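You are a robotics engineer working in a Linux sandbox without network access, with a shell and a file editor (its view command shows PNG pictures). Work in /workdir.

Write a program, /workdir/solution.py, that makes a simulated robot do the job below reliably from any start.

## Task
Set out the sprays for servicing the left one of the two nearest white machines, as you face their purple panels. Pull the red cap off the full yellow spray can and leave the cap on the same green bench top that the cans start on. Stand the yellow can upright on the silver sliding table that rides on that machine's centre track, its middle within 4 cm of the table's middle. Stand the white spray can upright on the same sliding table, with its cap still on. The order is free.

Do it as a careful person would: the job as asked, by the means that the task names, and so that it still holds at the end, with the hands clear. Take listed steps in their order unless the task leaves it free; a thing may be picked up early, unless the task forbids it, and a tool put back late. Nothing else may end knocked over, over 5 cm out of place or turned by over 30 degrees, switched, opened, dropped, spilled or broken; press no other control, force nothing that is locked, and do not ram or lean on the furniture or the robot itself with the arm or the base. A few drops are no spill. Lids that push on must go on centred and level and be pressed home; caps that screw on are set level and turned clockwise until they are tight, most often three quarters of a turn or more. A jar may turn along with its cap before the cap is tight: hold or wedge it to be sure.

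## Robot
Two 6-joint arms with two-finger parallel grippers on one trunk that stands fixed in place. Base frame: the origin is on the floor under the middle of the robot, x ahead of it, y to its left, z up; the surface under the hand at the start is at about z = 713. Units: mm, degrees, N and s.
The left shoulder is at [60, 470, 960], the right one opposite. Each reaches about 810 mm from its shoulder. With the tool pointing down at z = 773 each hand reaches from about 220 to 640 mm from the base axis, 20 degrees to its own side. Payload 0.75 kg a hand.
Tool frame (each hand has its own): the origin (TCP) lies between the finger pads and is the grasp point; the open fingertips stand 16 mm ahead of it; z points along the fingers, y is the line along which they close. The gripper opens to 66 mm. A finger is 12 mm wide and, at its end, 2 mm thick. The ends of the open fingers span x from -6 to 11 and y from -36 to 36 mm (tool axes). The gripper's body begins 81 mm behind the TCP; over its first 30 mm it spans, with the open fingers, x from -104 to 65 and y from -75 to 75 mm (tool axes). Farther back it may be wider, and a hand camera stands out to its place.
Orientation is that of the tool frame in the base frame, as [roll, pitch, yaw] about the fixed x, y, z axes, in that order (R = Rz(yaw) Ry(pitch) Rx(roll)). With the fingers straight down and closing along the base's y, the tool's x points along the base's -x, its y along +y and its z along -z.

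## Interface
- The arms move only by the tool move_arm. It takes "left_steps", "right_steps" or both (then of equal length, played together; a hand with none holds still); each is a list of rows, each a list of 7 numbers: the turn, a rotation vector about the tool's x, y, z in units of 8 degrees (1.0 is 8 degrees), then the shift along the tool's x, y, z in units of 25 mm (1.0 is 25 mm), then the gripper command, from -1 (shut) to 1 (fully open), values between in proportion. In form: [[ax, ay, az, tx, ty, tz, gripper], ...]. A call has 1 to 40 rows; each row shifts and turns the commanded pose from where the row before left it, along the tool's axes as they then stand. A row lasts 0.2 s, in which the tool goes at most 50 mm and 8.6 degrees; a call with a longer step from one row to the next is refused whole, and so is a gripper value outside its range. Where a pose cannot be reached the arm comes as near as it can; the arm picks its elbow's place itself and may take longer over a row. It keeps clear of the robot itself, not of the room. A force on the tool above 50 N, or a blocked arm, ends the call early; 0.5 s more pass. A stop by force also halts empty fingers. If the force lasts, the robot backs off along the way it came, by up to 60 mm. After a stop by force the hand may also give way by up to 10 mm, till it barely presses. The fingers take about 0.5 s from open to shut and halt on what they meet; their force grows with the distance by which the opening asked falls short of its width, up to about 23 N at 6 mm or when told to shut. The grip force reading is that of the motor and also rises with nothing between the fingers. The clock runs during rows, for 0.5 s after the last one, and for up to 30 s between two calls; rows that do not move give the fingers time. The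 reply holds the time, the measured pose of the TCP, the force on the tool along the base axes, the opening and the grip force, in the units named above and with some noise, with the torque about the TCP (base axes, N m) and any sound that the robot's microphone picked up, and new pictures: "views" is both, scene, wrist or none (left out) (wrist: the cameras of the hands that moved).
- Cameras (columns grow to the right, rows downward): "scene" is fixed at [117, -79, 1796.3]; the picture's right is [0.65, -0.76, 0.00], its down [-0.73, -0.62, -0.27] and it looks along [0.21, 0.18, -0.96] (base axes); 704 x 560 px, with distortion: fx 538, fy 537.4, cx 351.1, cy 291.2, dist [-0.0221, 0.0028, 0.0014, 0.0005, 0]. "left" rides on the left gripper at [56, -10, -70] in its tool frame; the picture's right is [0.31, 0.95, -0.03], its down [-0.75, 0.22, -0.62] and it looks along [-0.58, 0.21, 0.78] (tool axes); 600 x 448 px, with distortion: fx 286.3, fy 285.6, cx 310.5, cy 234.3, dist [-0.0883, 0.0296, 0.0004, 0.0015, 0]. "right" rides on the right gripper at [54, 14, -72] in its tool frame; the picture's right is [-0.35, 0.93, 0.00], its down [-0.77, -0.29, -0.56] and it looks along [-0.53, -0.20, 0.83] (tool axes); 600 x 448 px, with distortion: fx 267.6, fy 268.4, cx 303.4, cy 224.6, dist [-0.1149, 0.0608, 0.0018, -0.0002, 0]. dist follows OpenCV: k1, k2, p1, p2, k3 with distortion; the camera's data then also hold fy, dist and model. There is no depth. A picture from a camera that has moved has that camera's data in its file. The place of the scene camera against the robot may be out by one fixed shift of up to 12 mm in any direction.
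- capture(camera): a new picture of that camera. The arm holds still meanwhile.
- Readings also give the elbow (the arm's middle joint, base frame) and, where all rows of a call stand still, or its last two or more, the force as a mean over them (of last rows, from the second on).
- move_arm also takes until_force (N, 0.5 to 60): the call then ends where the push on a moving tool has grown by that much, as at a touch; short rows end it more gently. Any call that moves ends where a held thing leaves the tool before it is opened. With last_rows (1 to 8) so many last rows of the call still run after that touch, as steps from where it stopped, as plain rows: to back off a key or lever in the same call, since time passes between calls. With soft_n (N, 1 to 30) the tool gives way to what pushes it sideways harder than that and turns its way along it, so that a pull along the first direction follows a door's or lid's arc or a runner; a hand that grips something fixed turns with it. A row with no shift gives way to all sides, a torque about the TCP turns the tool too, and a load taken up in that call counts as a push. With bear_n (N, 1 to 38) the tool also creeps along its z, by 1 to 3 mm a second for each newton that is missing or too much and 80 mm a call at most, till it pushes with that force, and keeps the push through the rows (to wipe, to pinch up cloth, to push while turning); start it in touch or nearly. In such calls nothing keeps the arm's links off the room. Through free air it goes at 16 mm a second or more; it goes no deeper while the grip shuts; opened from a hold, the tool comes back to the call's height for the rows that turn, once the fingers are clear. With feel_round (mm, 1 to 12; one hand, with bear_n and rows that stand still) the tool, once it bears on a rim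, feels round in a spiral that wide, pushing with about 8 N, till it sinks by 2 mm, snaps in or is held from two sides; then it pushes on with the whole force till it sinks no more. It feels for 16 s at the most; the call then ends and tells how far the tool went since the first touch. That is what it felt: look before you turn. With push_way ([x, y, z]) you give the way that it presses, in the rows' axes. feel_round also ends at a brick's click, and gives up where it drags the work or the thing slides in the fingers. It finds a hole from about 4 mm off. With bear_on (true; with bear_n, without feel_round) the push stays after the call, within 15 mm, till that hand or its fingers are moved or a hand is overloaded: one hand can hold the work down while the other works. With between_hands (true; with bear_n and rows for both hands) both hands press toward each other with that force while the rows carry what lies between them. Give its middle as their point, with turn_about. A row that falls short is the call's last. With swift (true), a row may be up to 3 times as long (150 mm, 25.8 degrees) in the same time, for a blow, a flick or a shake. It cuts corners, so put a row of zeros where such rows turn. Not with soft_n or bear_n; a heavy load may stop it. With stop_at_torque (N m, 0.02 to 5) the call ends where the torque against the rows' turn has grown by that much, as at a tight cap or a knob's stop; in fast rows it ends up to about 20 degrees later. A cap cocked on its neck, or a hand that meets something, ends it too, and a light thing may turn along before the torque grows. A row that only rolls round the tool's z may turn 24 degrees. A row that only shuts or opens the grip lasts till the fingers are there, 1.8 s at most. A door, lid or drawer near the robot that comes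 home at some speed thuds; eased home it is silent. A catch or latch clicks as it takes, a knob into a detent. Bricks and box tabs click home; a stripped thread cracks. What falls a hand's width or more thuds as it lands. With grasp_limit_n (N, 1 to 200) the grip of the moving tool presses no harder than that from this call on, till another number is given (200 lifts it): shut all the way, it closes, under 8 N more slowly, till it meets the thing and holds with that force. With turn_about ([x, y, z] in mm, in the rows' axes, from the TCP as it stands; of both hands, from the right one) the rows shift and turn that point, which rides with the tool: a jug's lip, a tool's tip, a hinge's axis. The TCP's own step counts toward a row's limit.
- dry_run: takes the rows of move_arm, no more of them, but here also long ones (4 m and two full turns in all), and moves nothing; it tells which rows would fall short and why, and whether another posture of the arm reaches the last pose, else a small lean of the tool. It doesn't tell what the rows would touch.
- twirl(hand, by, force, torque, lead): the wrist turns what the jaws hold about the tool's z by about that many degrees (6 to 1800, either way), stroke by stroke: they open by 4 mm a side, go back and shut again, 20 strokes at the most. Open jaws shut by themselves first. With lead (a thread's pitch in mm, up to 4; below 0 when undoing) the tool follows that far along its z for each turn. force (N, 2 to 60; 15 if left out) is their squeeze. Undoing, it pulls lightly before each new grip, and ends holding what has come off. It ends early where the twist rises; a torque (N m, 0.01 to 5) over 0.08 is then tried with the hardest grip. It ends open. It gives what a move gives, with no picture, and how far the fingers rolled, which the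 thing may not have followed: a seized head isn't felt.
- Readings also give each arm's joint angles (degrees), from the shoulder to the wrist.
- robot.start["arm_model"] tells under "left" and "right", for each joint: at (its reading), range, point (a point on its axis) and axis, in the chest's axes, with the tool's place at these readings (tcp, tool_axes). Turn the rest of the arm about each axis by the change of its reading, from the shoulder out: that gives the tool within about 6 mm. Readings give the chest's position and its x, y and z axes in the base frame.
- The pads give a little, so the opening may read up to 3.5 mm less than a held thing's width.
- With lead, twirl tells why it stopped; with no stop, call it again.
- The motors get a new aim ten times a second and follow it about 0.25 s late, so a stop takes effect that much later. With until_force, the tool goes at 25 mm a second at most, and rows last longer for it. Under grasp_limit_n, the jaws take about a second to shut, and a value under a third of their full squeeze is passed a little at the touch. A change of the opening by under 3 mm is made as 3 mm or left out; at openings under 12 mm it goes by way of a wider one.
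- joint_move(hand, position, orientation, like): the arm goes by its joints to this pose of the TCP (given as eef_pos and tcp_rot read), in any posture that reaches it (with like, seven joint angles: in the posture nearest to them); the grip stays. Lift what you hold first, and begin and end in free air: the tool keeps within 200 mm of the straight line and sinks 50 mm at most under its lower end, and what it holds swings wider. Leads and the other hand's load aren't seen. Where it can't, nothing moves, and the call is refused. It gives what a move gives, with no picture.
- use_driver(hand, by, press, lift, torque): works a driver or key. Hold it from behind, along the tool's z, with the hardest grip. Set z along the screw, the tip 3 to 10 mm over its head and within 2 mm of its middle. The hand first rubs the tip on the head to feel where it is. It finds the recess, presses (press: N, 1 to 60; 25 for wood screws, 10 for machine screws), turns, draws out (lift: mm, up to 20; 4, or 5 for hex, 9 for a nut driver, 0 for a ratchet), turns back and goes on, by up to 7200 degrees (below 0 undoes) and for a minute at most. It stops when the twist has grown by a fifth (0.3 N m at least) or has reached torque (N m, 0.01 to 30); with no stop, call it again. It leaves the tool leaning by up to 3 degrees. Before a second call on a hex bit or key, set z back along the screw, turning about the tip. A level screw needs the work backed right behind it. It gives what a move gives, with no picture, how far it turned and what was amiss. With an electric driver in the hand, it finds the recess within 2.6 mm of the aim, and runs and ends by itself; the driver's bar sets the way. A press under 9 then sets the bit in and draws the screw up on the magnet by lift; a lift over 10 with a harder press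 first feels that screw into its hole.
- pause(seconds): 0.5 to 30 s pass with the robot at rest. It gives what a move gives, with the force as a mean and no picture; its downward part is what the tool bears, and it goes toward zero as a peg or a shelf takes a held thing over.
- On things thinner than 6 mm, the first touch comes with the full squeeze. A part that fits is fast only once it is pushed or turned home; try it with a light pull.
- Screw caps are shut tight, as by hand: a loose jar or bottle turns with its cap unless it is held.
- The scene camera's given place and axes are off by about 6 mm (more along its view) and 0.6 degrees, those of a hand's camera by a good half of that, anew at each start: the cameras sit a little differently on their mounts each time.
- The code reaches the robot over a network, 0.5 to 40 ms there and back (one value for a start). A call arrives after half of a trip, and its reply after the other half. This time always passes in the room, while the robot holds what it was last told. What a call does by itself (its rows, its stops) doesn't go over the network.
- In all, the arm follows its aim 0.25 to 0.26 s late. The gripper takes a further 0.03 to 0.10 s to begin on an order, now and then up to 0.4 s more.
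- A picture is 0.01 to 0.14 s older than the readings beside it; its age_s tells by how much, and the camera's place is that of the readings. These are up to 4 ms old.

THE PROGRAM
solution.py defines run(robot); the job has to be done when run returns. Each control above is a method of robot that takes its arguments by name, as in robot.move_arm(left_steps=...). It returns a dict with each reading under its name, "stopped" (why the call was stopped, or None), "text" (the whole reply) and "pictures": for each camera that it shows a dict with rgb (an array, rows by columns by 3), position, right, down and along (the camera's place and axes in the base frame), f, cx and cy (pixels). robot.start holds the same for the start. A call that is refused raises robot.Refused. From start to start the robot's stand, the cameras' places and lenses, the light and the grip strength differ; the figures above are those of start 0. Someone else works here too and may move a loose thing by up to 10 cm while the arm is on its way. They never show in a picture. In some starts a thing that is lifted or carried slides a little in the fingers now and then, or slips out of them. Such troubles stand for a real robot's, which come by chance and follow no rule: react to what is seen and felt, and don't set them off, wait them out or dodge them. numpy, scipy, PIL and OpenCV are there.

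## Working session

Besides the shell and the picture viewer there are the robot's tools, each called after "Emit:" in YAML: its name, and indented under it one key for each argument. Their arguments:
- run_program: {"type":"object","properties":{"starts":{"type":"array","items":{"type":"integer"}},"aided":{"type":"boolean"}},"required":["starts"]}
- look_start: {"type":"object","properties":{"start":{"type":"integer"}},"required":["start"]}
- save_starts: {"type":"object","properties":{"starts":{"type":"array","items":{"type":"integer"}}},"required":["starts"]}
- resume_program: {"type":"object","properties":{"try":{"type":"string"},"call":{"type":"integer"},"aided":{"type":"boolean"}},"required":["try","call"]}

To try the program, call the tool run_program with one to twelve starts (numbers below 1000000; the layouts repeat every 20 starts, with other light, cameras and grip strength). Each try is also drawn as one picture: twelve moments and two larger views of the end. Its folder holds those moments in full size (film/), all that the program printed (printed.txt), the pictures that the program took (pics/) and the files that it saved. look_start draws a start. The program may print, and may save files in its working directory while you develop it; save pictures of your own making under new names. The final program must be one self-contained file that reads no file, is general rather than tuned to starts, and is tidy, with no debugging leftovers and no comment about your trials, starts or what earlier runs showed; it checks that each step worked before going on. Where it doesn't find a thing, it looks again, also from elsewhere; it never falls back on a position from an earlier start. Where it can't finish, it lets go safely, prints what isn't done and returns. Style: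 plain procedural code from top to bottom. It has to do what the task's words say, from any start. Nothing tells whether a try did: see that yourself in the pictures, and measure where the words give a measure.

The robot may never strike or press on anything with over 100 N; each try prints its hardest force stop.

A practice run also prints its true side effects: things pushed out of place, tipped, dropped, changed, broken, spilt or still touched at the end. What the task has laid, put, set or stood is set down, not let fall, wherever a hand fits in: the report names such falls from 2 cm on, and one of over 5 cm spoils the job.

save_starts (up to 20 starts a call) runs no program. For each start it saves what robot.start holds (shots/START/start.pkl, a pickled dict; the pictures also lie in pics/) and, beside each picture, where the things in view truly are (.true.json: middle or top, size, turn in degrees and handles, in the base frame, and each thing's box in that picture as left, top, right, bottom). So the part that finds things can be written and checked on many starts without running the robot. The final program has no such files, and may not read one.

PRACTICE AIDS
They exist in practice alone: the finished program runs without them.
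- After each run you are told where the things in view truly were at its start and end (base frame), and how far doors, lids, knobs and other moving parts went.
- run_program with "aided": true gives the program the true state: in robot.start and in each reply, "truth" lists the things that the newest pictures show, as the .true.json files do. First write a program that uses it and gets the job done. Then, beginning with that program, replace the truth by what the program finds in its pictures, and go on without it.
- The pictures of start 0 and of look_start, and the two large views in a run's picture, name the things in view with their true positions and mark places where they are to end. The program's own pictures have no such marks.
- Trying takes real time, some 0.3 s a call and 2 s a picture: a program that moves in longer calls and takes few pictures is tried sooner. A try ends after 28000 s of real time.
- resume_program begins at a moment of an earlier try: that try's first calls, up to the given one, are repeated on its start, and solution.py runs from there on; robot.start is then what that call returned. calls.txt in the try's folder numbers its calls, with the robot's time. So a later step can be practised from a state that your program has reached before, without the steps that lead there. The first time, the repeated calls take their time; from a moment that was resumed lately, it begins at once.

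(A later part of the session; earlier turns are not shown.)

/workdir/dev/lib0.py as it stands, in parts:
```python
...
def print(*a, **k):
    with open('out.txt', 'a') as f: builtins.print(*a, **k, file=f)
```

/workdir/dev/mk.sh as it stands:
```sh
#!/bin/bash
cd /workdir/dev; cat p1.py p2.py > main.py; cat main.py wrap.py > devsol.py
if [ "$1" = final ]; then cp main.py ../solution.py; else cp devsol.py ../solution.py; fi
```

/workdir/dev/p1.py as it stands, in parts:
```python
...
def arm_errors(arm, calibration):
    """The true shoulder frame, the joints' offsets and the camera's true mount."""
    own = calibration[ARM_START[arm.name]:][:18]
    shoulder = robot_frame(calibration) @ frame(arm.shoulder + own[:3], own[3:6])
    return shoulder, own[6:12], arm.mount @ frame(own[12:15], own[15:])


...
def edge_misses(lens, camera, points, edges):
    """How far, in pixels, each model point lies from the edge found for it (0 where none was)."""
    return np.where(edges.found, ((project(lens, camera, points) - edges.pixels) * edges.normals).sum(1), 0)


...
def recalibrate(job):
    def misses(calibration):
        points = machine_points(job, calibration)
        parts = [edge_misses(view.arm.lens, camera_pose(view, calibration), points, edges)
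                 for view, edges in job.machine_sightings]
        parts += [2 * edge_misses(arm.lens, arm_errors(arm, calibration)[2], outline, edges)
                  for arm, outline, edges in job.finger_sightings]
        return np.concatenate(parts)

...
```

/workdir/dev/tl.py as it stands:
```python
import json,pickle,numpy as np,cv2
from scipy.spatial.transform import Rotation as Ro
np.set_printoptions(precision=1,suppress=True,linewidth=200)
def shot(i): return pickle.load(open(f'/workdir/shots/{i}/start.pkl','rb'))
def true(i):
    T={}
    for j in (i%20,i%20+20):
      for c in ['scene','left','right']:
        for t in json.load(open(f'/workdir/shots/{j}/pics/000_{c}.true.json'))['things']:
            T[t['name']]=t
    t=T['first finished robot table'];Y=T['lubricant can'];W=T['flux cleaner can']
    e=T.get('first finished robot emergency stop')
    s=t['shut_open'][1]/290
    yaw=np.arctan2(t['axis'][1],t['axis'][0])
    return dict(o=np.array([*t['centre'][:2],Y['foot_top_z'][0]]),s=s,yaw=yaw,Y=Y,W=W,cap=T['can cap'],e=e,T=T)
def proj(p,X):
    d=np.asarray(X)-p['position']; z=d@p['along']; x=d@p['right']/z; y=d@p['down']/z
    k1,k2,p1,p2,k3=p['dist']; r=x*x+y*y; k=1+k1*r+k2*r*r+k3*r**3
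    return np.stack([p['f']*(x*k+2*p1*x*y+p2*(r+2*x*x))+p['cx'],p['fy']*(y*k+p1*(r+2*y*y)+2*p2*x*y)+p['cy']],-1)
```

```bash
cd /workdir/dev && python - <<'E'
s=open('p1.py').read()
a='''        parts += [2 * edge_misses(arm.lens, arm_errors(arm, calibration)[2], outline, edges)
                  for arm, outline, edges in job.finger_sightings]'''
assert s.count(a)==1
s=s.replace(a,a.replace('outline','tips'))
open('p1.py','w').write(s)
E
./mk.sh final; sed -n 60,100p p2.py; echo ...; sed -n '/^def watch/,/^# -.*planning/p' p2.py; echo ...; sed -n '/^# -.*carrying and setting/,$p' p2.py
```

```text
# ---------------------------------------------------------------- moving

def send(job, arm, rows):
    """Play rows (shift, turn) and keep track of the pose that the arm has been told."""
    for first in range(0, len(rows), 40):
        part = rows[first:first + 40]
        steps = [[*(row[3:] / 8).tolist(), *(row[:3] / 25).tolist(), arm.opening] for row in part]
        job.reading = job.robot.move_arm(**{arm.name + "_steps": steps})
        for row in part:
            arm.aim = arm.aim @ frame(row[:3], row[3:])
        if job.reading["stopped"]:
            arm.aim = read_pose(arm, job.reading)
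            if np.any(part):
                raise Trouble(f"the {arm.name} arm was stopped: {job.reading['stopped']}")
        elif "out of reach" in job.reading["text"]:
            q = read_joints(arm, job.reading)
            arm.aim = forward(q + lead(arm, q, 0))
            if np.any(part):
                raise Trouble(f"the {arm.name} arm fell short")


def jump(job, arm, q):
    """Go by the joints, which unlike rows also works from a straight wrist."""
    pose, side = forward(q), -np.sign(arm.shoulder[1])
    job.reading = job.robot.joint_move(
        hand=arm.name, position=(arm.shoulder + pose[:3, 3]).tolist(),
        orientation=Rotation.from_matrix(pose[:3, :3]).as_euler("xyz", degrees=True).tolist(),
        like=np.insert(q * (side, 1, 1, side, 1, side), 2, 0).tolist())
    arm.aim = read_pose(arm, job.reading) if job.reading["stopped"] else pose


def levers(q):
    """The levers, about each joint, of the arm's own weight and of its load."""
    tool = forward(q)
    elbow, tcp, along = np.array([elbow_frame(q)[:2, 3], tool[:2, 3], tool[:2, 2]]) @ heading(q[0])
    wrist = tcp - HAND_LENGTH * along
    own = 0.35 * elbow + 0.45 * wrist + 0.2 * tcp, 0.36 * (wrist - elbow) + 0.16 * (tcp - elbow)
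    return np.r_[0, own, 0, 0, 0], np.r_[0, tcp, tcp - elbow, 0, 0, 0]


def lead(arm, q, way):
...
def watch(job, bearing, keep_out=()):
    """A picture of the can in the left hand, taken by the right one from about this bearing."""
    place = load_place(job, job.left)
    eye = np.r_[place[:2] + 360 * heading(bearing), job.table[2] + 240]
    targets = column_points(place[:2], place[2] - 20, place[2] + job.left.load.shape[3])
    travel(job, job.right, pick_viewpoint(job, job.right, targets, [], [*standing(job), *keep_out], eye))
    return make_view(job.right, job.robot.capture(camera="right")["pictures"]["right"], job.reading)


def held_colour(job, view, colour, spots, seats):
    """The colour at spots (angle, width, height) of the can in the left hand, for each (level, pitch, depth)."""
    camera = np.linalg.solve(tool_now(job, job.left), camera_pose(view, job.calibration))
    cameras = np.array([hand_pose((0, 0), level, 0, pitch, depth) for level, pitch, depth in seats]) @ camera
    facing = np.degrees(np.arctan2(cameras[:, 1, 3].mean(), cameras[:, 0, 3].mean()))
    (angle, width, height), (radius, tall) = np.array(spots).T, job.left.load.shape[2:]
    points = np.c_[radius * width[:, None] * heading(facing + angle), tall * height]
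    return sample(view.colours[colour] * view.free, project(view.arm.lens, cameras, points)).mean(1)


def measure_slide(job, view):
    """Tell by its red stripe how far the can has slid down in the left hand; nan if the stripe is not seen."""
    grip, slides = job.left.grip, np.arange(-25, 125)
    stripe = [(angle, 1, KINDS[job.left.load.name].stripe) for angle in range(-50, 51, 10)]
    red = held_colour(job, view, "red", stripe, [(grip.level + slide, grip.pitch, grip.depth) for slide in slides])
    red = gaussian_filter1d(red, 2)
    band = red[10:-10] - np.maximum(red[:-20], red[20:])
    return slides[10 + band.argmax()] if band.max() > 0.15 else np.nan


def measure_lean(job, view):
    """Tell by its flanks at which pitch and depth the left hand now has the can."""
    grip, colour = job.left.grip, KINDS[job.left.load.name].colour
    seats = [(grip.level, grip.pitch + turn, grip.depth + shift) for turn in range(-20, 46) for shift in range(-14, 22)]
    inside, outside = (held_colour(job, view, colour, [(angle, width, height) for angle in (-86, 86)
                                                       for height in np.linspace(0.05, 0.6, 14)], seats)
                       for width in (0.9, 1.1))
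    best = (inside - outside).argmax()
    tool = tool_now(job, job.left)
    sight = (camera_pose(view, job.calibration) - tool)[:2, 3]
    from_the_side = abs(sight @ tool[:2, 1]) > 0.35 * np.linalg.norm(sight)
    return seats[best][1:] if from_the_side and (inside - outside)[best] > 0.4 else (grip.pitch, grip.depth)


# ---------------------------------------------------------------- planning the grips
...
# ---------------------------------------------------------------- carrying and setting down

def holds(job, arm):
    return arm.opening < 0 and job.reading[arm.name + "_finger_gap"] > 1


def check_load(job, arm):
    """Note where the load is; if it is gone, that place is where it was last held."""
    before, arm.gap = arm.gap, job.reading[arm.name + "_finger_gap"]
    if not holds(job, arm) or arm.gap < before - 12:
        raise Trouble(f"the {arm.load.name} has slipped")
    arm.load.shape = np.r_[load_place(job, arm)[:2], arm.load.shape[2:]]


def load_place(job, arm):
    """Where the hand has its load now: (x, y, foot, azimuth)."""
    tool = tool_now(job, arm)
    x, y, z = carry_points(tool, np.array([FINGER_MIDDLE, 0, -arm.grip.depth]))
    return np.array([x, y, z - arm.grip.level, np.degrees(np.arctan2(tool[1, 2], tool[0, 2]))])


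def over_table(job, xy, margin):
    return (abs(xy - job.table[:2]) < TABLE_HALF * job.scale - margin).all()


def landing(job, arm, goal, height):
    """Joint angles about height over the goal; far out over the table, only the shoulder differs."""
    if not over_table(job, goal[:2, 3], -40):
        return joints_for(arm, raised(goal, height))
    q = joints_for(arm, goal)
    return q - (0, np.degrees(height / np.linalg.norm(forward(q)[:2, 3])), 0, 0, 0, 0)


def carry(job, arm, place, drop=None):
    """Take the load straight to place (x, y, foot, azimuth); with a drop, end ready to land on it."""
    arm.load.seen = False
    for last_try in (False, False, True):
        path = [joints_for(arm, pose) for pose in straight(arm.grip, load_place(job, arm) + (0, 0, 5, 0), place)]
        if drop:
            path[-1] = landing(job, arm, grip_pose(arm.grip, drop.xy, drop.foot, drop.azimuth), HOVER)
        try:
            play(job, arm, path, 14)
            break
        except Trouble:
            check_load(job, arm)
            if last_try:
                raise
    check_load(job, arm)


def set_down(job, arm, drop):
    """Lower the load until it stands, let go, and draw the hand up and back."""
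    thing, grip = arm.load, arm.grip
    goal = grip_pose(grip, drop.xy, drop.foot, drop.azimuth)
    heights = [np.inf, tool_now(job, arm)[2, 3] - goal[2, 3]]
    ahead = inverse(arm.aim) - landing(job, arm, goal, heights[-1])
    for height in np.arange(heights[-1] - 5, -130, -5):
        told = landing(job, arm, goal, height) + ahead
        aim_at(job, arm, [told], 6)
        check_load(job, arm)
        q = read_joints(arm, job.reading)
        heights.append(tool_at(arm, q)[2, 3] - goal[2, 3])
        stalled = heights[-3] - heights[-1] < 3 and (told - q)[1] > (0.4 if heights[-1] < 4 else 1)
        if stalled or job.reading[arm.name + "_wrist_force"][2] > 24:
            break
    else:
        raise Trouble(f"nothing took the {thing.name}'s weight")
    arm.weight = 0
    play(job, arm, [q - (0, 0.05, 0, 0, 0, 0)], 15)
    set_fingers(job, arm, arm.gap / 33 - 0.9)
    set_fingers(job, arm, 1)
    drop.xy, grip.level = load_place(job, arm)[:2], grip.level + heights[-1]
    arm.load, thing.shape, thing.foot, thing.seen = None, np.r_[drop.xy, thing.shape[2:]], drop.foot, False
    for pose in exit_poses(thing, grip, drop, 11)[1:]:
        nudge(job, arm, pose)
    if tool_now(job, arm)[2, 3] < pose[2, 3] - 5:
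        nudge(job, arm, raised(pose, 5))
    back = np.r_[-(grip.depth + thing.shape[2] + 45) * heading(drop.azimuth), 28]
    paths = [[joints_for(arm, frame(share * back) @ pose @ frame(turn=(0, share * dip, 0)))
              for share in (0.25, 0.5, 0.75, 1)] for dip in (0, 10, 20)]
    play(job, arm, max(paths, key=lambda path: min(20, *(q[4] for q in path))), 15)


def put_back(job, arm):
    """Stand the load on the table if it is over it, else on the bench. It may be hanging by its very top."""
    arm.grip.level = arm.load.shape[3]
    x, y, foot, azimuth = load_place(job, arm)
    drop = SimpleNamespace(xy=np.array([x, y]), foot=0.0, azimuth=azimuth, exit_pitch=arm.grip.pitch)
    if over_table(job, drop.xy, arm.load.shape[2]):
        drop.foot, drop.exit_pitch = job.table[2], 0
    elif foot > HOVER:
        drop.xy, drop.azimuth = arm.grip.lift_at, arm.grip.azimuth
        carry(job, arm, (*drop.xy, foot, drop.azimuth))
        carry(job, arm, (*drop.xy, HOVER, drop.azimuth), drop)
    set_down(job, arm, drop)


def let_go(job, arm):
    """Put down what the hand holds, open it, draw it clear and park the arm."""
    if arm.load and holds(job, arm):
        put_back(job, arm)
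    elif arm.opening < 1 or clearance(job, arm, read_joints(arm, job.reading), standing(job)) < 20:
        arm.load, arm.weight = None, 0
        set_fingers(job, arm, 1)
        here = tool_now(job, arm)
        play(job, arm, [landing(job, arm, here, height) for height in range(10, 140, 10)], 10)
    travel(job, arm, PARKED)


def lift_can(job, foot, bearing, keep_out=()):
    """Lift the can's foot to this height, and again if it has slid a little, until it is seen to sit well."""
    arm, can, grip = job.left, job.left.load, job.left.grip
    for turn in (0, -12, 12):
        carry(job, arm, (*grip.lift_at, foot, grip.azimuth))
        view = watch(job, bearing + turn, keep_out)
        slide = measure_slide(job, view)
        if slide >= MOST_SLIDE:
            grip.level += slide
        pitch, depth = measure_lean(job, view)
        if abs(pitch - grip.pitch) > MOST_LEAN:
            grip.pitch, grip.depth = pitch, depth
            carry(job, arm, (*grip.lift_at, foot + 10, grip.azimuth))
            break
        if grip.level > can.shape[3] - cap_height(can) - 15:
            break
        if slide < MOST_SLIDE:
            return
    raise Trouble(f"the {can.name} does not sit well in the fingers")


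def straighten(job, drop):
    """If the can has shifted or swung in the fingers, bring it upright over the drop, or as near as the arm can."""
    arm, can, grip = job.left, job.left.load, job.left.grip
    pitch, depth = measure_lean(job, watch(job, drop.azimuth - 110))
    foot_behind = depth - grip.depth + grip.level * np.radians(grip.pitch - pitch)
    if foot_behind > 7 or abs(pitch - grip.pitch) > MOST_LEAN:
        grip.pitch, grip.depth = np.clip(grip.pitch, pitch - 3, pitch), depth
        drop.exit_pitch = min(drop.exit_pitch, grip.pitch)
        while slack(job, arm, exit_poses(can, grip, drop, 3), []) < 0 and over_table(job, drop.xy, can.shape[2] + 15):
            drop.xy = drop.xy - 3 * heading(drop.azimuth)
        play(job, arm, [landing(job, arm, grip_pose(grip, drop.xy, drop.foot, drop.azimuth), HOVER)], 6)


def move_to_table(job, drop):
    """Carry the can in the left hand to the drop, while the right hand watches how it sits in the fingers."""
    arm, can, grip = job.left, job.left.load, job.left.grip
    level = drop.foot + HOVER + 8
    arm.weight = 1
    lift_can(job, can.foot + 20, FROM_OVER_MACHINE)
    way = [SimpleNamespace(shape=np.r_[xy, 75, level + can.shape[3] + 60], foot=0)
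           for xy in np.linspace(grip.lift_at, drop.xy, 5)]
    lift_can(job, level, FROM_OVER_BENCH, way)
    carry(job, arm, (*drop.xy, level, drop.azimuth), drop)
    if can is job.yellow:
        straighten(job, drop)
    set_down(job, arm, drop)
    for hand in (job.right, job.left):
        travel(job, hand, PARKED)


def remove_cap(job):
    """Pull the red cap off with the right hand while the left holds the can down, and put it on the bench."""
    arm, can, cap, hold = job.right, job.yellow, job.cap, tool_now(job, job.left)
    beside = np.r_[bench_area(job)[:2], can.shape[1] - 260, can.shape[1] - 60, 0]
    travel(job, arm, pick_viewpoint(job, arm, area_points(beside, (0,)), [], standing(job)))
    bench_view = look(job, arm)
    for aside in (0, 0, 2.5, -2.5):
        grip, drop = plan_cap(job, bench_view)
        if line_up(job, arm, can, grip) and close_on(job, arm, can, grip, aside):
            cap.shape, cap.measured = np.r_[can.shape[:2], CAP_TO_BODY * can.shape[2], cap_height(can)], True
            clear = grip_pose(grip, can.shape[:2], can.foot + cap_height(can) + 15)
            nudge(job, job.left, raised(hold, -6), 0)
            play(job, arm, [joints_for(arm, clear)], 5)
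            nudge(job, job.left, hold, 0)
            settle(job, arm, clear, 3, 3)
            if holds(job, arm):
                break
            set_fingers(job, arm, 1)
    else:
        raise Trouble("the red cap did not come off")
    can.name, arm.load = "open can", cap
    grip.level, grip.lift_at, grip.azimuth = cap.shape[3] - 3, drop.xy, drop.azimuth
    carry(job, arm, (*drop.xy, can.shape[3] + 18, drop.azimuth))
    carry(job, arm, (*drop.xy, HOVER, drop.azimuth), drop)
    set_down(job, arm, drop)


# ---------------------------------------------------------------- the job

def begin(robot):
    job = SimpleNamespace(robot=robot, reading=robot.start, machine=machine_model(), machine_sightings=[],
                          finger_sightings=[], views=[], random=np.random.default_rng(0))
    for name in HANDS:
        shoulder = np.add(robot.start["chest position"], robot.start["arm_model"][name]["point"][1])
        arm = SimpleNamespace(name=name, shoulder=shoulder, lens=robot.start["pictures"][name], opening=1, gap=0,
                              grip=None, load=None, weight=0, sag=np.zeros(6), friction=np.ones(6))
        arm.aim = read_pose(arm, robot.start)
        arm.mount = np.linalg.solve(arm.aim, picture_frame(arm, arm.lens))
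        setattr(job, name, arm)
    job.prior = np.r_[1, 0, 600, 0, 750, np.zeros(len(SPREAD) - 5)]
    set_calibration(job, job.prior, np.diag(SPREAD ** 2))
    job.white, job.yellow, job.cap = (
        SimpleNamespace(name=name, shape=np.zeros(4), foot=0.0, measured=False, seen=False)
        for name in ("white can", "yellow can", "red cap"))
    return job


def survey(job):
    """Find the machine, calibrate both arms, and find and measure both cans."""
    find_machine(job)
    for arm in (job.left, job.right):
        calibrate_arm(job, arm)
        travel(job, arm, PARKED)
    for can in (job.white, job.yellow):
        if not can.measured:
            can.shape = job.scale * np.array([0, 0, *KINDS[can.name].size])
            detect(job, job.views, can, bench_area(job))
    for can in (job.white, job.yellow):
        if not can.seen:
            find(job, can)


def in_place(job, thing):
    """Whether the thing has been seen where it is to end."""
    if thing is job.cap:
        return thing.seen and thing.foot == 0
    if thing is job.white:
        return thing.seen and thing.foot > 0 and over_table(job, thing.shape[:2], thing.shape[2] / 2)
    centred = np.linalg.norm(thing.shape[:2] - job.table[:2]) < CENTRE_TOLERANCE
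    return thing.seen and thing.foot > 0 and centred and not KINDS[thing.name].capped


def set_out(job, can):
    """Stand the can on the table, the yellow one without its cap, and see that it is there."""
    if not can.seen:
        find(job, can)
    if not in_place(job, can):
        drop = take_can(job, can, white_spots(job) if can is job.white else yellow_spots(job))
        if can.name == "yellow can":
            remove_cap(job)
        move_to_table(job, drop)
        find(job, can)
    if not in_place(job, can):
        raise Trouble(f"the {can.name} does not stand where it should")


def attempt(job, tries, step, *things):
    """Run the step, letting go safely after each failure. Tells whether it worked."""
    for _ in range(tries):
        try:
            step(job, *things)
            return True
        except (Trouble, job.robot.Refused) as trouble:
            print(f"Trouble: {trouble}.")
        for arm in (job.right, job.left):
            try:
                let_go(job, arm)
            except (Trouble, job.robot.Refused) as trouble:
                print(f"Trouble while letting go: {trouble}.")
    return False


def run(robot):
    job = begin(robot)
    if attempt(job, 2, survey):
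        attempt(job, 4, set_out, job.white)
        attempt(job, 4, set_out, job.yellow)
        for thing in (job.white, job.cap):
            if thing.measured:
                attempt(job, 1, find, thing)
    undone = [text for thing, text in ((job.cap, "the red cap is not seen on the bench"),
                                       (job.yellow, "the yellow can is not seen standing at the table's middle"),
                                       (job.white, "the white can is not seen standing on the table"))
              if not in_place(job, thing)]
    print(f"Not done: {'; '.join(undone)}." if undone else "Done: both cans stand on the table, the cap on the bench.")
```

```bash
cd /workdir && cmp solution.py dev/main.py && grep -n -i -E "truth|open\(|pickle|dev|trial|start [0-9]" solution.py; md5sum solution.py
```

```text
541:        def misses(trial):
542:            return [edge_misses(lens, camera, on_can(unit, trial, foot), edges) / zoom
545:        shape, covariance = robust_fit(lambda trial: np.concatenate(misses(trial)), shape, prior, spread, reach / 6, 2)
f30ad91610b794ab6b4db76ee70a3acf  solution.py
```

Emit:
run_program:
  starts: [212,213,214,215,216,217,218,219,220,221,225,226]

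```text
start 212: the program ran to its end; ended at 360 s after 206 calls; force stops 0; side effects: none; picture: runs/029_start212/film.png
truly, at the start (base frame, mm): lubricant can middle [288.0, -89.0, 818.0], turned -65.0 degrees; first finished robot table middle [571.0, 67.0, 888.0], slid to 0.0 (shut 0.0, open 272.0); flux cleaner can middle [311.0, 72.0, 795.0], turned -169.0 degrees; can cap middle [288.0, -89.0, 915.0], turned -65.0 degrees; can cap middle [311.0, 72.0, 868.0], turned -169.0 degrees; first finished robot emergency stop middle [414.0, 264.0, 841.0], slid to 0.0 (shut 0.0, open 8.0); first finished robot start button middle [393.0, 265.0, 786.0], slid to -0.0 (shut 0.0, open 4.0)
truly, at the end (base frame, mm): lubricant can middle [582.0, 62.0, 1006.0], turned -42.0 degrees; first finished robot table middle [571.0, 67.0, 888.0], slid to 0.0 (shut 0.0, open 272.0); flux cleaner can middle [515.0, -54.0, 982.0], turned -166.0 degrees; second finished robot emergency stop middle [367.0, -635.0, 841.0], slid to 0.0 (shut 0.0, open 8.0)
truly, parts that move: first finished robot table slides from 0 (shut) to 272 (open) mm: 0 at the start, 0 to 0 on the way, 0 at the end; first finished robot emergency stop slides from 0 (shut) to 8 (open) mm: 0 at the start, 0 to 0 on the way, 0 at the end; first finished robot start button slides from 0 (shut) to 4 (open) mm: -0 at the start, -0 to -0 on the way, -0 at the end; second finished robot emergency stop slides from 0 (shut) to 8 (open) mm: 0 at the start, 0 to 0 on the way, 0 at the end; first finished robot tool slide slides from 0 (shut) to 66 (open) mm: 0 at the start, 0 to 0 on the way, 0 at the end; second finished robot start button slides from 0 (shut) to 4 (open) mm: -0 at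 the start, -0 to -0 on the way, -0 at the end
Done: both cans stand on the table, the cap on the bench.

start 213: the program ran to its end; ended at 338 s after 206 calls; force stops 0; side effects: none; picture: runs/029_start213/film.png
truly, at the start (base frame, mm): lubricant can middle [339.0, -26.0, 941.0], turned -80.0 degrees; first finished robot table middle [653.0, 187.0, 1026.0], slid to 0.0 (shut 0.0, open 313.0); flux cleaner can middle [351.0, 146.0, 915.0], turned -176.0 degrees; first finished robot emergency stop middle [455.0, 400.0, 972.0], slid to 0.0 (shut 0.0, open 9.0); first finished robot start button middle [430.0, 399.0, 908.0], slid to -0.0 (shut 0.0, open 4.0); second finished robot emergency stop middle [481.0, -637.0, 972.0], slid to 0.0 (shut 0.0, open 9.0); second finished robot start button middle [456.0, -638.0, 908.0], slid to -0.0 (shut 0.0, open 4.0); can cap middle [351.0, 146.0, 996.0], turned -176.0 degrees
truly, at the end (base frame, mm): lubricant can middle [635.0, 193.0, 1157.0], turned -9.0 degrees; first finished robot table middle [653.0, 187.0, 1026.0], slid to 0.0 (shut 0.0, open 313.0); flux cleaner can middle [680.0, 328.0, 1131.0], turned -160.0 degrees; first finished robot emergency stop middle [455.0, 400.0, 972.0], slid to 0.0 (shut 0.0, open 9.0); first finished robot start button middle [430.0, 399.0, 908.0], slid to -0.0 (shut 0.0, open 4.0); second finished robot emergency stop middle [481.0, -637.0, 972.0], slid to 0.0 (shut 0.0, open 9.0); second finished robot start button middle [456.0, -638.0, 908.0], slid to -0.0 (shut 0.0, open 4.0); can cap middle [680.0, 328.0, 1212.0], turned -160.0 degrees
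truly, parts that move: first finished robot table slides from 0 (shut) to 313 (open) mm: 0 at the start, 0 to 0 on the way, 0 at the end; first finished robot emergency stop slides from 0 (shut) to 9 (open) mm: 0 at the start, 0 to 0 on the way, 0 at the end; first finished robot start button slides from 0 (shut) to 4 (open) mm: -0 at the start, -0 to -0 on the way, -0 at the end; second finished robot emergency stop slides from 0 (shut) to 9 (open) mm: 0 at the start, 0 to 0 on the way, 0 at the end; second finished robot start button slides from 0 (shut) to 4 (open) mm: -0 at the start, -0 to -0 on the way, -0 at the end; first finished robot tool slide slides from 0 (shut) to 76 (open) mm: 0 at the start, 0 to 0 on the way, 0 at the end
Done: both cans stand on the table, the cap on the bench.

start 214: the program ran to its end; ended at 339 s after 200 calls; force stops 0; side effects: none; picture: runs/029_start214/film.png
truly, at the start (base frame, mm): lubricant can middle [354.0, -87.0, 894.0], turned -89.0 degrees; first finished robot table middle [666.0, 86.0, 978.0], slid to 0.0 (shut 0.0, open 301.0); flux cleaner can middle [382.0, 82.0, 869.0], turned -172.0 degrees; second finished robot emergency stop middle [416.0, -683.0, 926.0], slid to 0.0 (shut 0.0, open 8.0); first finished robot emergency stop middle [500.0, 310.0, 926.0], slid to 0.0 (shut 0.0, open 8.0); second finished robot start button middle [392.0, -682.0, 865.0], slid to -0.0 (shut 0.0, open 4.0); first finished robot start button middle [476.0, 311.0, 865.0], slid to -0.0 (shut 0.0, open 4.0); can cap middle [354.0, -87.0, 994.0], turned -89.0 degrees; can cap middle [382.0, 82.0, 945.0], turned -172.0 degrees
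truly, at the end (base frame, mm): lubricant can middle [659.0, 88.0, 1101.0], turned -19.0 degrees; first finished robot table middle [666.0, 86.0, 978.0], slid to 0.0 (shut 0.0, open 301.0); flux cleaner can middle [660.0, 223.0, 1077.0], turned -151.0 degrees; second finished robot emergency stop middle [416.0, -683.0, 926.0], slid to 0.0 (shut 0.0, open 8.0); first finished robot emergency stop middle [500.0, 310.0, 926.0], slid to 0.0 (shut 0.0, open 8.0); second finished robot start button middle [392.0, -682.0, 865.0], slid to -0.0 (shut 0.0, open 4.0); first finished robot start button middle [476.0, 311.0, 865.0], slid to -0.0 (shut 0.0, open 4.0)
truly, parts that move: first finished robot table slides from 0 (shut) to 301 (open) mm: 0 at the start, 0 to 0 on the way, 0 at the end; second finished robot emergency stop slides from 0 (shut) to 8 (open) mm: 0 at the start, 0 to 0 on the way, 0 at the end; first finished robot emergency stop slides from 0 (shut) to 8 (open) mm: 0 at the start, 0 to 0 on the way, 0 at the end; second finished robot start button slides from 0 (shut) to 4 (open) mm: -0 at the start, -0 to -0 on the way, -0 at the end; first finished robot start button slides from 0 (shut) to 4 (open) mm: -0 at the start, -0 to -0 on the way, -0 at the end; first finished robot tool slide slides from 0 (shut) to 73 (open) mm: 0 at the start, 0 to 0 on the way, 0 at the end
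Done: both cans stand on the table, the cap on the bench.

start 215: the program ran to its end; ended at 351 s after 206 calls; force stops 0; side effects: none; picture: runs/029_start215/film.png
truly, at the start (base frame, mm): lubricant can middle [328.0, -143.0, 827.0], turned -83.0 degrees; first finished robot table middle [614.0, 12.0, 896.0], slid to 0.0 (shut 0.0, open 274.0); flux cleaner can middle [349.0, 15.0, 803.0], turned 159.0 degrees; can cap middle [328.0, -143.0, 927.0], turned -83.0 degrees; can cap middle [349.0, 15.0, 878.0], turned 159.0 degrees; first finished robot emergency stop middle [471.0, 222.0, 848.0], slid to 0.0 (shut 0.0, open 8.0); first finished robot start button middle [449.0, 224.0, 793.0], slid to -0.0 (shut 0.0, open 4.0)
truly, at the end (base frame, mm): lubricant can middle [612.0, 17.0, 1016.0], turned -51.0 degrees; first finished robot table middle [614.0, 12.0, 896.0], slid to 0.0 (shut 0.0, open 274.0); flux cleaner can middle [548.0, -80.0, 992.0], turned 177.0 degrees; second finished robot emergency stop middle [356.0, -678.0, 848.0], slid to 0.0 (shut 0.0, open 8.0)
truly, parts that move: first finished robot table slides from 0 (shut) to 274 (open) mm: 0 at the start, 0 to 0 on the way, 0 at the end; first finished robot emergency stop slides from 0 (shut) to 8 (open) mm: 0 at the start, 0 to 0 on the way, 0 at the end; first finished robot start button slides from 0 (shut) to 4 (open) mm: -0 at the start, -0 to -0 on the way, -0 at the end; second finished robot emergency stop slides from 0 (shut) to 8 (open) mm: 0 at the start, 0 to 0 on the way, 0 at the end; first finished robot tool slide slides from 0 (shut) to 66 (open) mm: 0 at the start, 0 to 0 on the way, 0 at the end; second finished robot start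 button slides from 0 (shut) to 4 (open) mm: -0 at the start, -0 to -0 on the way, -0 at the end
Done: both cans stand on the table, the cap on the bench.

start 216: the program ran to its end; ended at 323 s after 198 calls; force stops 0; side effects: none; picture: runs/029_start216/film.png
truly, at the start (base frame, mm): lubricant can middle [295.0, -169.0, 906.0], turned -87.0 degrees; first finished robot table middle [614.0, 31.0, 990.0], slid to 0.0 (shut 0.0, open 306.0); flux cleaner can middle [316.0, 13.0, 881.0], turned -167.0 degrees; can cap middle [295.0, -169.0, 1011.0], turned -87.0 degrees; first finished robot emergency stop middle [433.0, 250.0, 937.0], slid to 0.0 (shut 0.0, open 8.0); first finished robot start button middle [409.0, 250.0, 875.0], slid to -0.0 (shut 0.0, open 4.0); second finished robot emergency stop middle [398.0, -764.0, 937.0], slid to 0.0 (shut 0.0, open 8.0); second finished robot start button middle [374.0, -764.0, 875.0], slid to -0.0 (shut 0.0, open 4.0); iron heater unit middle [608.0, -393.0, 872.0], turned 4.0 degrees
truly, at the end (base frame, mm): lubricant can middle [601.0, 43.0, 1118.0], turned -30.0 degrees; first finished robot table middle [614.0, 31.0, 990.0], slid to 0.0 (shut 0.0, open 306.0); flux cleaner can middle [633.0, 168.0, 1092.0], turned -144.0 degrees; first finished robot emergency stop middle [433.0, 250.0, 937.0], slid to 0.0 (shut 0.0, open 8.0); second finished robot emergency stop middle [398.0, -764.0, 937.0], slid to 0.0 (shut 0.0, open 8.0); first finished robot start button middle [409.0, 250.0, 875.0], slid to -0.0 (shut 0.0, open 4.0); can cap middle [312.0, -293.0, 811.0], turned -85.0 degrees
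truly, parts that move: first finished robot table slides from 0 (shut) to 306 (open) mm: 0 at the start, 0 to 0 on the way, 0 at the end; first finished robot emergency stop slides from 0 (shut) to 8 (open) mm: 0 at the start, 0 to 0 on the way, 0 at the end; first finished robot start button slides from 0 (shut) to 4 (open) mm: -0 at the start, -0 to -0 on the way, -0 at the end; second finished robot emergency stop slides from 0 (shut) to 8 (open) mm: 0 at the start, 0 to 0 on the way, 0 at the end; second finished robot start button slides from 0 (shut) to 4 (open) mm: -0 at the start, -0 to -0 on the way, -0 at the end; first finished robot tool slide slides from 0 (shut) to 74 (open) mm: 0 at the start, 0 to 0 on the way, 0 at the end
Done: both cans stand on the table, the cap on the bench.

start 217: the program ran to its end; ended at 347 s after 202 calls; force stops 0; side effects: none; picture: runs/029_start217/film.png
truly, at the start (base frame, mm): lubricant can middle [311.0, -133.0, 815.0], turned -67.0 degrees; first finished robot table middle [595.0, 49.0, 887.0], slid to 0.0 (shut 0.0, open 273.0); flux cleaner can middle [330.0, 41.0, 792.0], turned 161.0 degrees; can cap middle [311.0, -133.0, 911.0], turned -67.0 degrees; can cap middle [330.0, 41.0, 864.0], turned 161.0 degrees; first finished robot emergency stop middle [438.0, 248.0, 839.0], slid to 0.0 (shut 0.0, open 8.0); first finished robot start button middle [416.0, 248.0, 784.0], slid to -0.0 (shut 0.0, open 4.0)
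truly, at the end (base frame, mm): lubricant can middle [603.0, 49.0, 1004.0], turned -39.0 degrees; first finished robot table middle [595.0, 49.0, 887.0], slid to 0.0 (shut 0.0, open 273.0); flux cleaner can middle [536.0, -73.0, 980.0], turned 174.0 degrees; second finished robot emergency stop middle [390.0, -655.0, 839.0], slid to 0.0 (shut 0.0, open 8.0)
truly, parts that move: first finished robot table slides from 0 (shut) to 273 (open) mm: 0 at the start, 0 to 0 on the way, 0 at the end; first finished robot emergency stop slides from 0 (shut) to 8 (open) mm: 0 at the start, 0 to 0 on the way, 0 at the end; first finished robot start button slides from 0 (shut) to 4 (open) mm: -0 at the start, -0 to -0 on the way, -0 at the end; second finished robot emergency stop slides from 0 (shut) to 8 (open) mm: 0 at the start, 0 to 0 on the way, 0 at the end; first finished robot tool slide slides from 0 (shut) to 66 (open) mm: 0 at the start, 0 to 0 on the way, 0 at the end
Done: both cans stand on the table, the cap on the bench.

start 218: the program ran to its end; ended at 366 s after 242 calls; force stops 0; side effects: none; picture: runs/029_start218/film.png
truly, at the start (base frame, mm): lubricant can middle [298.0, -133.0, 936.0], turned -68.0 degrees; first finished robot table middle [612.0, 59.0, 1015.0], slid to 0.0 (shut 0.0, open 313.0); flux cleaner can middle [315.0, 51.0, 908.0], turned -176.0 degrees; first finished robot emergency stop middle [427.0, 282.0, 961.0], slid to 0.0 (shut 0.0, open 9.0); first finished robot start button middle [402.0, 282.0, 898.0], slid to -0.0 (shut 0.0, open 4.0); can cap middle [298.0, -133.0, 1048.0], turned -68.0 degrees; second finished robot emergency stop middle [395.0, -753.0, 961.0], slid to 0.0 (shut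 0.0, open 9.0); second finished robot start button middle [370.0, -752.0, 898.0], slid to -0.0 (shut 0.0, open 4.0); waste glue jar middle [636.0, 472.0, 890.0], turned -95.0 degrees; can cap middle [315.0, 51.0, 993.0], turned -176.0 degrees
truly, at the end (base frame, mm): lubricant can middle [603.0, 66.0, 1151.0], turned 1.0 degrees; first finished robot table middle [612.0, 59.0, 1015.0], slid to 0.0 (shut 0.0, open 313.0); flux cleaner can middle [628.0, 198.0, 1124.0], turned -146.0 degrees; first finished robot emergency stop middle [427.0, 282.0, 961.0], slid to 0.0 (shut 0.0, open 9.0); first finished robot start button middle [402.0, 282.0, 898.0], slid to -0.0 (shut 0.0, open 4.0); second finished robot emergency stop middle [395.0, -753.0, 961.0], slid to 0.0 (shut 0.0, open 9.0); can cap middle [628.0, 198.0, 1208.0], turned -146.0 degrees; can cap middle [302.0, -265.0, 834.0], turned -72.0 degrees; second finished robot start button middle [370.0, -752.0, 898.0], slid to -0.0 (shut 0.0, open 4.0)
truly, parts that move: first finished robot table slides from 0 (shut) to 313 (open) mm: 0 at the start, 0 to 0 on the way, 0 at the end; first finished robot emergency stop slides from 0 (shut) to 9 (open) mm: 0 at the start, 0 to 0 on the way, 0 at the end; first finished robot start button slides from 0 (shut) to 4 (open) mm: -0 at the start, -0 to -0 on the way, -0 at the end; second finished robot emergency stop slides from 0 (shut) to 9 (open) mm: 0 at the start, 0 to 0 on the way, 0 at the end; second finished robot start button slides from 0 (shut) to 4 (open) mm: -0 at the start, -0 to -0 on the way, -0 at the end; first finished robot tool slide slides from 0 (shut) to 75 (open) mm: 0 at the start, 0 to 0 on the way, 0 at the end
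Done: both cans stand on the table, the cap on the bench.

start 219: the program ran to its end; ended at 341 s after 205 calls; force stops 0; side effects: none; picture: runs/029_start219/film.png
truly, at the start (base frame, mm): lubricant can middle [305.0, -124.0, 835.0], turned -78.0 degrees; first finished robot table middle [590.0, 55.0, 901.0], slid to 0.0 (shut 0.0, open 279.0); flux cleaner can middle [313.0, 44.0, 810.0], turned 159.0 degrees; can cap middle [305.0, -124.0, 940.0], turned -78.0 degrees; can cap middle [313.0, 44.0, 889.0], turned 159.0 degrees; first finished robot emergency stop middle [428.0, 257.0, 853.0], slid to 0.0 (shut 0.0, open 8.0); first finished robot start button middle [406.0, 258.0, 796.0], slid to -0.0 (shut 0.0, open 4.0)
truly, at the end (base frame, mm): lubricant can middle [594.0, 57.0, 1028.0], turned -44.0 degrees; first finished robot table middle [590.0, 55.0, 901.0], slid to 0.0 (shut 0.0, open 279.0); flux cleaner can middle [525.0, -63.0, 1002.0], turned 177.0 degrees; second finished robot emergency stop middle [382.0, -666.0, 853.0], slid to 0.0 (shut 0.0, open 8.0)
truly, parts that move: first finished robot table slides from 0 (shut) to 279 (open) mm: 0 at the start, 0 to 0 on the way, 0 at the end; first finished robot emergency stop slides from 0 (shut) to 8 (open) mm: 0 at the start, 0 to 0 on the way, 0 at the end; first finished robot start button slides from 0 (shut) to 4 (open) mm: -0 at the start, -0 to -0 on the way, -0 at the end; second finished robot emergency stop slides from 0 (shut) to 8 (open) mm: 0 at the start, 0 to 0 on the way, 0 at the end; first finished robot tool slide slides from 0 (shut) to 67 (open) mm: 0 at the start, 0 to 0 on the way, 0 at the end; second finished robot start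 button slides from 0 (shut) to 4 (open) mm: -0 at the start, -0 to -0 on the way, -0 at the end
Done: both cans stand on the table, the cap on the bench.

start 220: the program ran to its end; ended at 338 s after 197 calls; force stops 0; side effects: none; picture: runs/029_start220/film.png
truly, at the start (base frame, mm): lubricant can middle [265.0, -82.0, 820.0], turned -70.0 degrees; first finished robot table middle [537.0, 107.0, 895.0], slid to 0.0 (shut 0.0, open 275.0); flux cleaner can middle [274.0, 67.0, 797.0], turned -159.0 degrees; can cap middle [265.0, -82.0, 913.0], turned -70.0 degrees; can cap middle [274.0, 67.0, 867.0], turned -159.0 degrees; first finished robot emergency stop middle [361.0, 291.0, 847.0], slid to 0.0 (shut 0.0, open 8.0); first finished robot start button middle [339.0, 290.0, 791.0], slid to -0.0 (shut 0.0, open 4.0)
truly, at the end (base frame, mm): lubricant can middle [538.0, 107.0, 1009.0], turned -29.0 degrees; first finished robot table middle [537.0, 107.0, 895.0], slid to 0.0 (shut 0.0, open 275.0); flux cleaner can middle [489.0, -17.0, 986.0], turned -145.0 degrees; second finished robot emergency stop middle [398.0, -620.0, 847.0], slid to 0.0 (shut 0.0, open 8.0); first finished robot emergency stop middle [361.0, 291.0, 847.0], slid to 0.0 (shut 0.0, open 8.0)
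truly, parts that move: first finished robot table slides from 0 (shut) to 275 (open) mm: 0 at the start, 0 to 0 on the way, 0 at the end; first finished robot emergency stop slides from 0 (shut) to 8 (open) mm: 0 at the start, 0 to 0 on the way, 0 at the end; first finished robot start button slides from 0 (shut) to 4 (open) mm: -0 at the start, -0 to -0 on the way, -0 at the end; second finished robot emergency stop slides from 0 (shut) to 8 (open) mm: 0 at the start, 0 to 0 on the way, 0 at the end; first finished robot tool slide slides from 0 (shut) to 66 (open) mm: 0 at the start, 0 to 0 on the way, 0 at the end; second finished robot start button slides from 0 (shut) to 4 (open) mm: -0 at the start, -0 to -0 on the way, -0 at the end
Done: both cans stand on the table, the cap on the bench.

start 221: the program ran to its end; ended at 339 s after 201 calls; force stops 0; side effects: none; picture: runs/029_start221/film.png
truly, at the start (base frame, mm): lubricant can middle [331.0, -59.0, 912.0], turned -94.0 degrees; first finished robot table middle [662.0, 116.0, 996.0], slid to 0.0 (shut 0.0, open 305.0); flux cleaner can middle [351.0, 116.0, 887.0], turned 172.0 degrees; second finished robot emergency stop middle [396.0, -659.0, 943.0], slid to 0.0 (shut 0.0, open 8.0); first finished robot emergency stop middle [497.0, 345.0, 943.0], slid to 0.0 (shut 0.0, open 8.0); second finished robot start button middle [372.0, -657.0, 881.0], slid to -0.0 (shut 0.0, open 4.0); first finished robot start button middle [473.0, 347.0, 881.0], slid to -0.0 (shut 0.0, open 4.0); can cap middle [351.0, 116.0, 965.0], turned 172.0 degrees; can cap middle [331.0, -59.0, 1016.0], turned -94.0 degrees
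truly, at the end (base frame, mm): lubricant can middle [646.0, 125.0, 1123.0], turned -17.0 degrees; first finished robot table middle [662.0, 116.0, 996.0], slid to 0.0 (shut 0.0, open 305.0); flux cleaner can middle [678.0, 255.0, 1097.0], turned -137.0 degrees; second finished robot emergency stop middle [396.0, -659.0, 943.0], slid to 0.0 (shut 0.0, open 8.0); first finished robot emergency stop middle [497.0, 345.0, 943.0], slid to 0.0 (shut 0.0, open 8.0); second finished robot start button middle [372.0, -657.0, 881.0], slid to -0.0 (shut 0.0, open 4.0); first finished robot start button middle [473.0, 347.0, 881.0], slid to -0.0 (shut 0.0, open 4.0); can cap middle [678.0, 255.0, 1175.0], turned -137.0 degrees
truly, parts that move: first finished robot table slides from 0 (shut) to 305 (open) mm: 0 at the start, 0 to 0 on the way, 0 at the end; second finished robot emergency stop slides from 0 (shut) to 8 (open) mm: 0 at the start, 0 to 0 on the way, 0 at the end; first finished robot emergency stop slides from 0 (shut) to 8 (open) mm: 0 at the start, 0 to 0 on the way, 0 at the end; second finished robot start button slides from 0 (shut) to 4 (open) mm: -0 at the start, -0 to -0 on the way, -0 at the end; first finished robot start button slides from 0 (shut) to 4 (open) mm: -0 at the start, -0 to -0 on the way, -0 at the end; first finished robot tool slide slides from 0 (shut) to 74 (open) mm: 0 at the start, 0 to 0 on the way, 0 at the end
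Done: both cans stand on the table, the cap on the bench.

start 225: the program ran to its end; ended at 363 s after 230 calls; force stops 0; side effects: none; picture: runs/029_start225/film.png
truly, at the start (base frame, mm): lubricant can middle [323.0, -123.0, 922.0], turned -74.0 degrees; first finished robot table middle [637.0, 57.0, 998.0], slid to 0.0 (shut 0.0, open 310.0); flux cleaner can middle [345.0, 49.0, 894.0], turned -167.0 degrees; first finished robot emergency stop middle [462.0, 285.0, 944.0], slid to 0.0 (shut 0.0, open 9.0); second finished robot emergency stop middle [390.0, -740.0, 944.0], slid to 0.0 (shut 0.0, open 9.0); first finished robot start button middle [437.0, 286.0, 881.0], slid to -0.0 (shut 0.0, open 4.0); can cap middle [323.0, -123.0, 1035.0], turned -74.0 degrees; second finished robot start button middle [366.0, -739.0, 881.0], slid to -0.0 (shut 0.0, open 4.0)
truly, at the end (base frame, mm): lubricant can middle [616.0, 73.0, 1136.0], turned -3.0 degrees; first finished robot table middle [637.0, 57.0, 998.0], slid to 0.0 (shut 0.0, open 310.0); flux cleaner can middle [608.0, 198.0, 1108.0], turned -151.0 degrees; first finished robot emergency stop middle [462.0, 285.0, 944.0], slid to 0.0 (shut 0.0, open 9.0); second finished robot emergency stop middle [390.0, -740.0, 944.0], slid to 0.0 (shut 0.0, open 9.0); first finished robot start button middle [437.0, 286.0, 881.0], slid to -0.0 (shut 0.0, open 4.0); can cap middle [608.0, 198.0, 1194.0], turned -151.0 degrees; second finished robot start button middle [366.0, -739.0, 881.0], slid to -0.0 (shut 0.0, open 4.0)
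truly, parts that move: first finished robot table slides from 0 (shut) to 310 (open) mm: 0 at the start, 0 to 0 on the way, 0 at the end; first finished robot emergency stop slides from 0 (shut) to 9 (open) mm: 0 at the start, 0 to 0 on the way, 0 at the end; second finished robot emergency stop slides from 0 (shut) to 9 (open) mm: 0 at the start, 0 to 0 on the way, 0 at the end; first finished robot start button slides from 0 (shut) to 4 (open) mm: -0 at the start, -0 to -0 on the way, -0 at the end; second finished robot start button slides from 0 (shut) to 4 (open) mm: -0 at the start, -0 to -0 on the way, -0 at the end; first finished robot tool slide slides from 0 (shut) to 75 (open) mm: 0 at the start, 0 to 0 on the way, 0 at the end
Done: both cans stand on the table, the cap on the bench.

start 226: the program ran to its end; ended at 367 s after 229 calls; force stops 0; side effects: none; picture: runs/029_start226/film.png
truly, at the start (base frame, mm): lubricant can middle [420.0, 37.0, 889.0], turned -94.0 degrees; first finished robot table middle [734.0, 199.0, 969.0], slid to 0.0 (shut 0.0, open 300.0); flux cleaner can middle [445.0, 207.0, 864.0], turned 172.0 degrees; can cap middle [445.0, 207.0, 942.0], turned 172.0 degrees; can cap middle [420.0, 37.0, 993.0], turned -94.0 degrees; second finished robot emergency stop middle [463.0, -561.0, 917.0], slid to 0.0 (shut 0.0, open 8.0); second finished robot start button middle [440.0, -558.0, 857.0], slid to -0.0 (shut 0.0, open 4.0)
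truly, at the end (base frame, mm): lubricant can middle [721.0, 200.0, 1096.0], turned -12.0 degrees; first finished robot table middle [735.0, 199.0, 969.0], slid to 0.0 (shut 0.0, open 300.0); flux cleaner can middle [711.0, 339.0, 1071.0], turned -145.0 degrees; second finished robot emergency stop middle [463.0, -561.0, 917.0], slid to 0.0 (shut 0.0, open 8.0); second finished robot start button middle [440.0, -558.0, 857.0], slid to -0.0 (shut 0.0, open 4.0); first finished robot emergency stop middle [575.0, 427.0, 917.0], slid to 0.0 (shut 0.0, open 8.0); can cap middle [711.0, 339.0, 1149.0], turned -145.0 degrees
truly, parts that move: first finished robot table slides from 0 (shut) to 300 (open) mm: 0 at the start, 0 to 0 on the way, 0 at the end; second finished robot emergency stop slides from 0 (shut) to 8 (open) mm: 0 at the start, 0 to 0 on the way, 0 at the end; second finished robot start button slides from 0 (shut) to 4 (open) mm: -0 at the start, -0 to -0 on the way, -0 at the end; first finished robot emergency stop slides from 0 (shut) to 8 (open) mm: 0 at the start, 0 to 0 on the way, 0 at the end; first finished robot start button slides from 0 (shut) to 4 (open) mm: -0 at the start, -0 to -0 on the way, -0 at the end; first finished robot tool slide slides from 0 (shut) to 72 (open) mm: 0 at the start, 0 to 0 on the way, 0 at the end
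Done: both cans stand on the table, the cap on the bench.
```

```bash
cd /workdir/dev && python - <<'E'
import numpy as np,cv2,glob
D={212:((582,62),(571,67),(515,-54)),213:((635,193),(653,187),(680,328)),214:((659,88),(666,86),(660,223)),215:((612,17),(614,12),(548,-80)),
216:((601,43),(614,31),(633,168)),217:((603,49),(595,49),(536,-73)),218:((603,66),(612,59),(628,198)),219:((594,57),(590,55),(525,-63)),
220:((538,107),(537,107),(489,-17)),221:((646,125),(662,116),(678,255)),225:((616,73),(637,57),(608,198)),226:((721,200),(735,199),(711,339))}
import tl
for s,(y,t,w) in D.items():
    T=tl.true(s%20); a=T['yaw']; R=np.array([[np.cos(a),np.sin(a)],[-np.sin(a),np.cos(a)]])
    edge=np.array([107,174])*T['s']-abs(R@np.subtract(w,t))-T['W']['size'][0]/2
    print(s,'yellow off middle %.0f mm'%np.linalg.norm(np.subtract(y,t)),'| white rim inside table edge by',edge.round())
ims=[]
for s in D:
    im=cv2.imread(sorted(glob.glob(f'/workdir/runs/029_start{s}/film/*.png'))[-1]); im=cv2.resize(im,(480,382),interpolation=cv2.INTER_AREA)
    cv2.putText(im,str(s),(6,24),0,.8,(0,255,255),2); ims.append(im)
cv2.imwrite('/workdir/v/end029.png',np.vstack([np.hstack(ims[i:i+4]) for i in (0,4,8)]))
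E
```

```text
212 yellow off middle 12 mm | white rim inside table edge by [21. 13.]
213 yellow off middle 19 mm | white rim inside table edge by [51. 18.]
214 yellow off middle 7 mm | white rim inside table edge by [68. 15.]
215 yellow off middle 5 mm | white rim inside table edge by [16. 36.]
216 yellow off middle 18 mm | white rim inside table edge by [64. 15.]
217 yellow off middle 8 mm | white rim inside table edge by [19. 14.]
218 yellow off middle 11 mm | white rim inside table edge by [66. 14.]
219 yellow off middle 4 mm | white rim inside table edge by [14. 20.]
220 yellow off middle 1 mm | white rim inside table edge by [17. 15.]
221 yellow off middle 18 mm | white rim inside table edge by [78. 13.]
225 yellow off middle 26 mm | white rim inside table edge by [45. 14.]
226 yellow off middle 14 mm | white rim inside table edge by [42. 10.]
```

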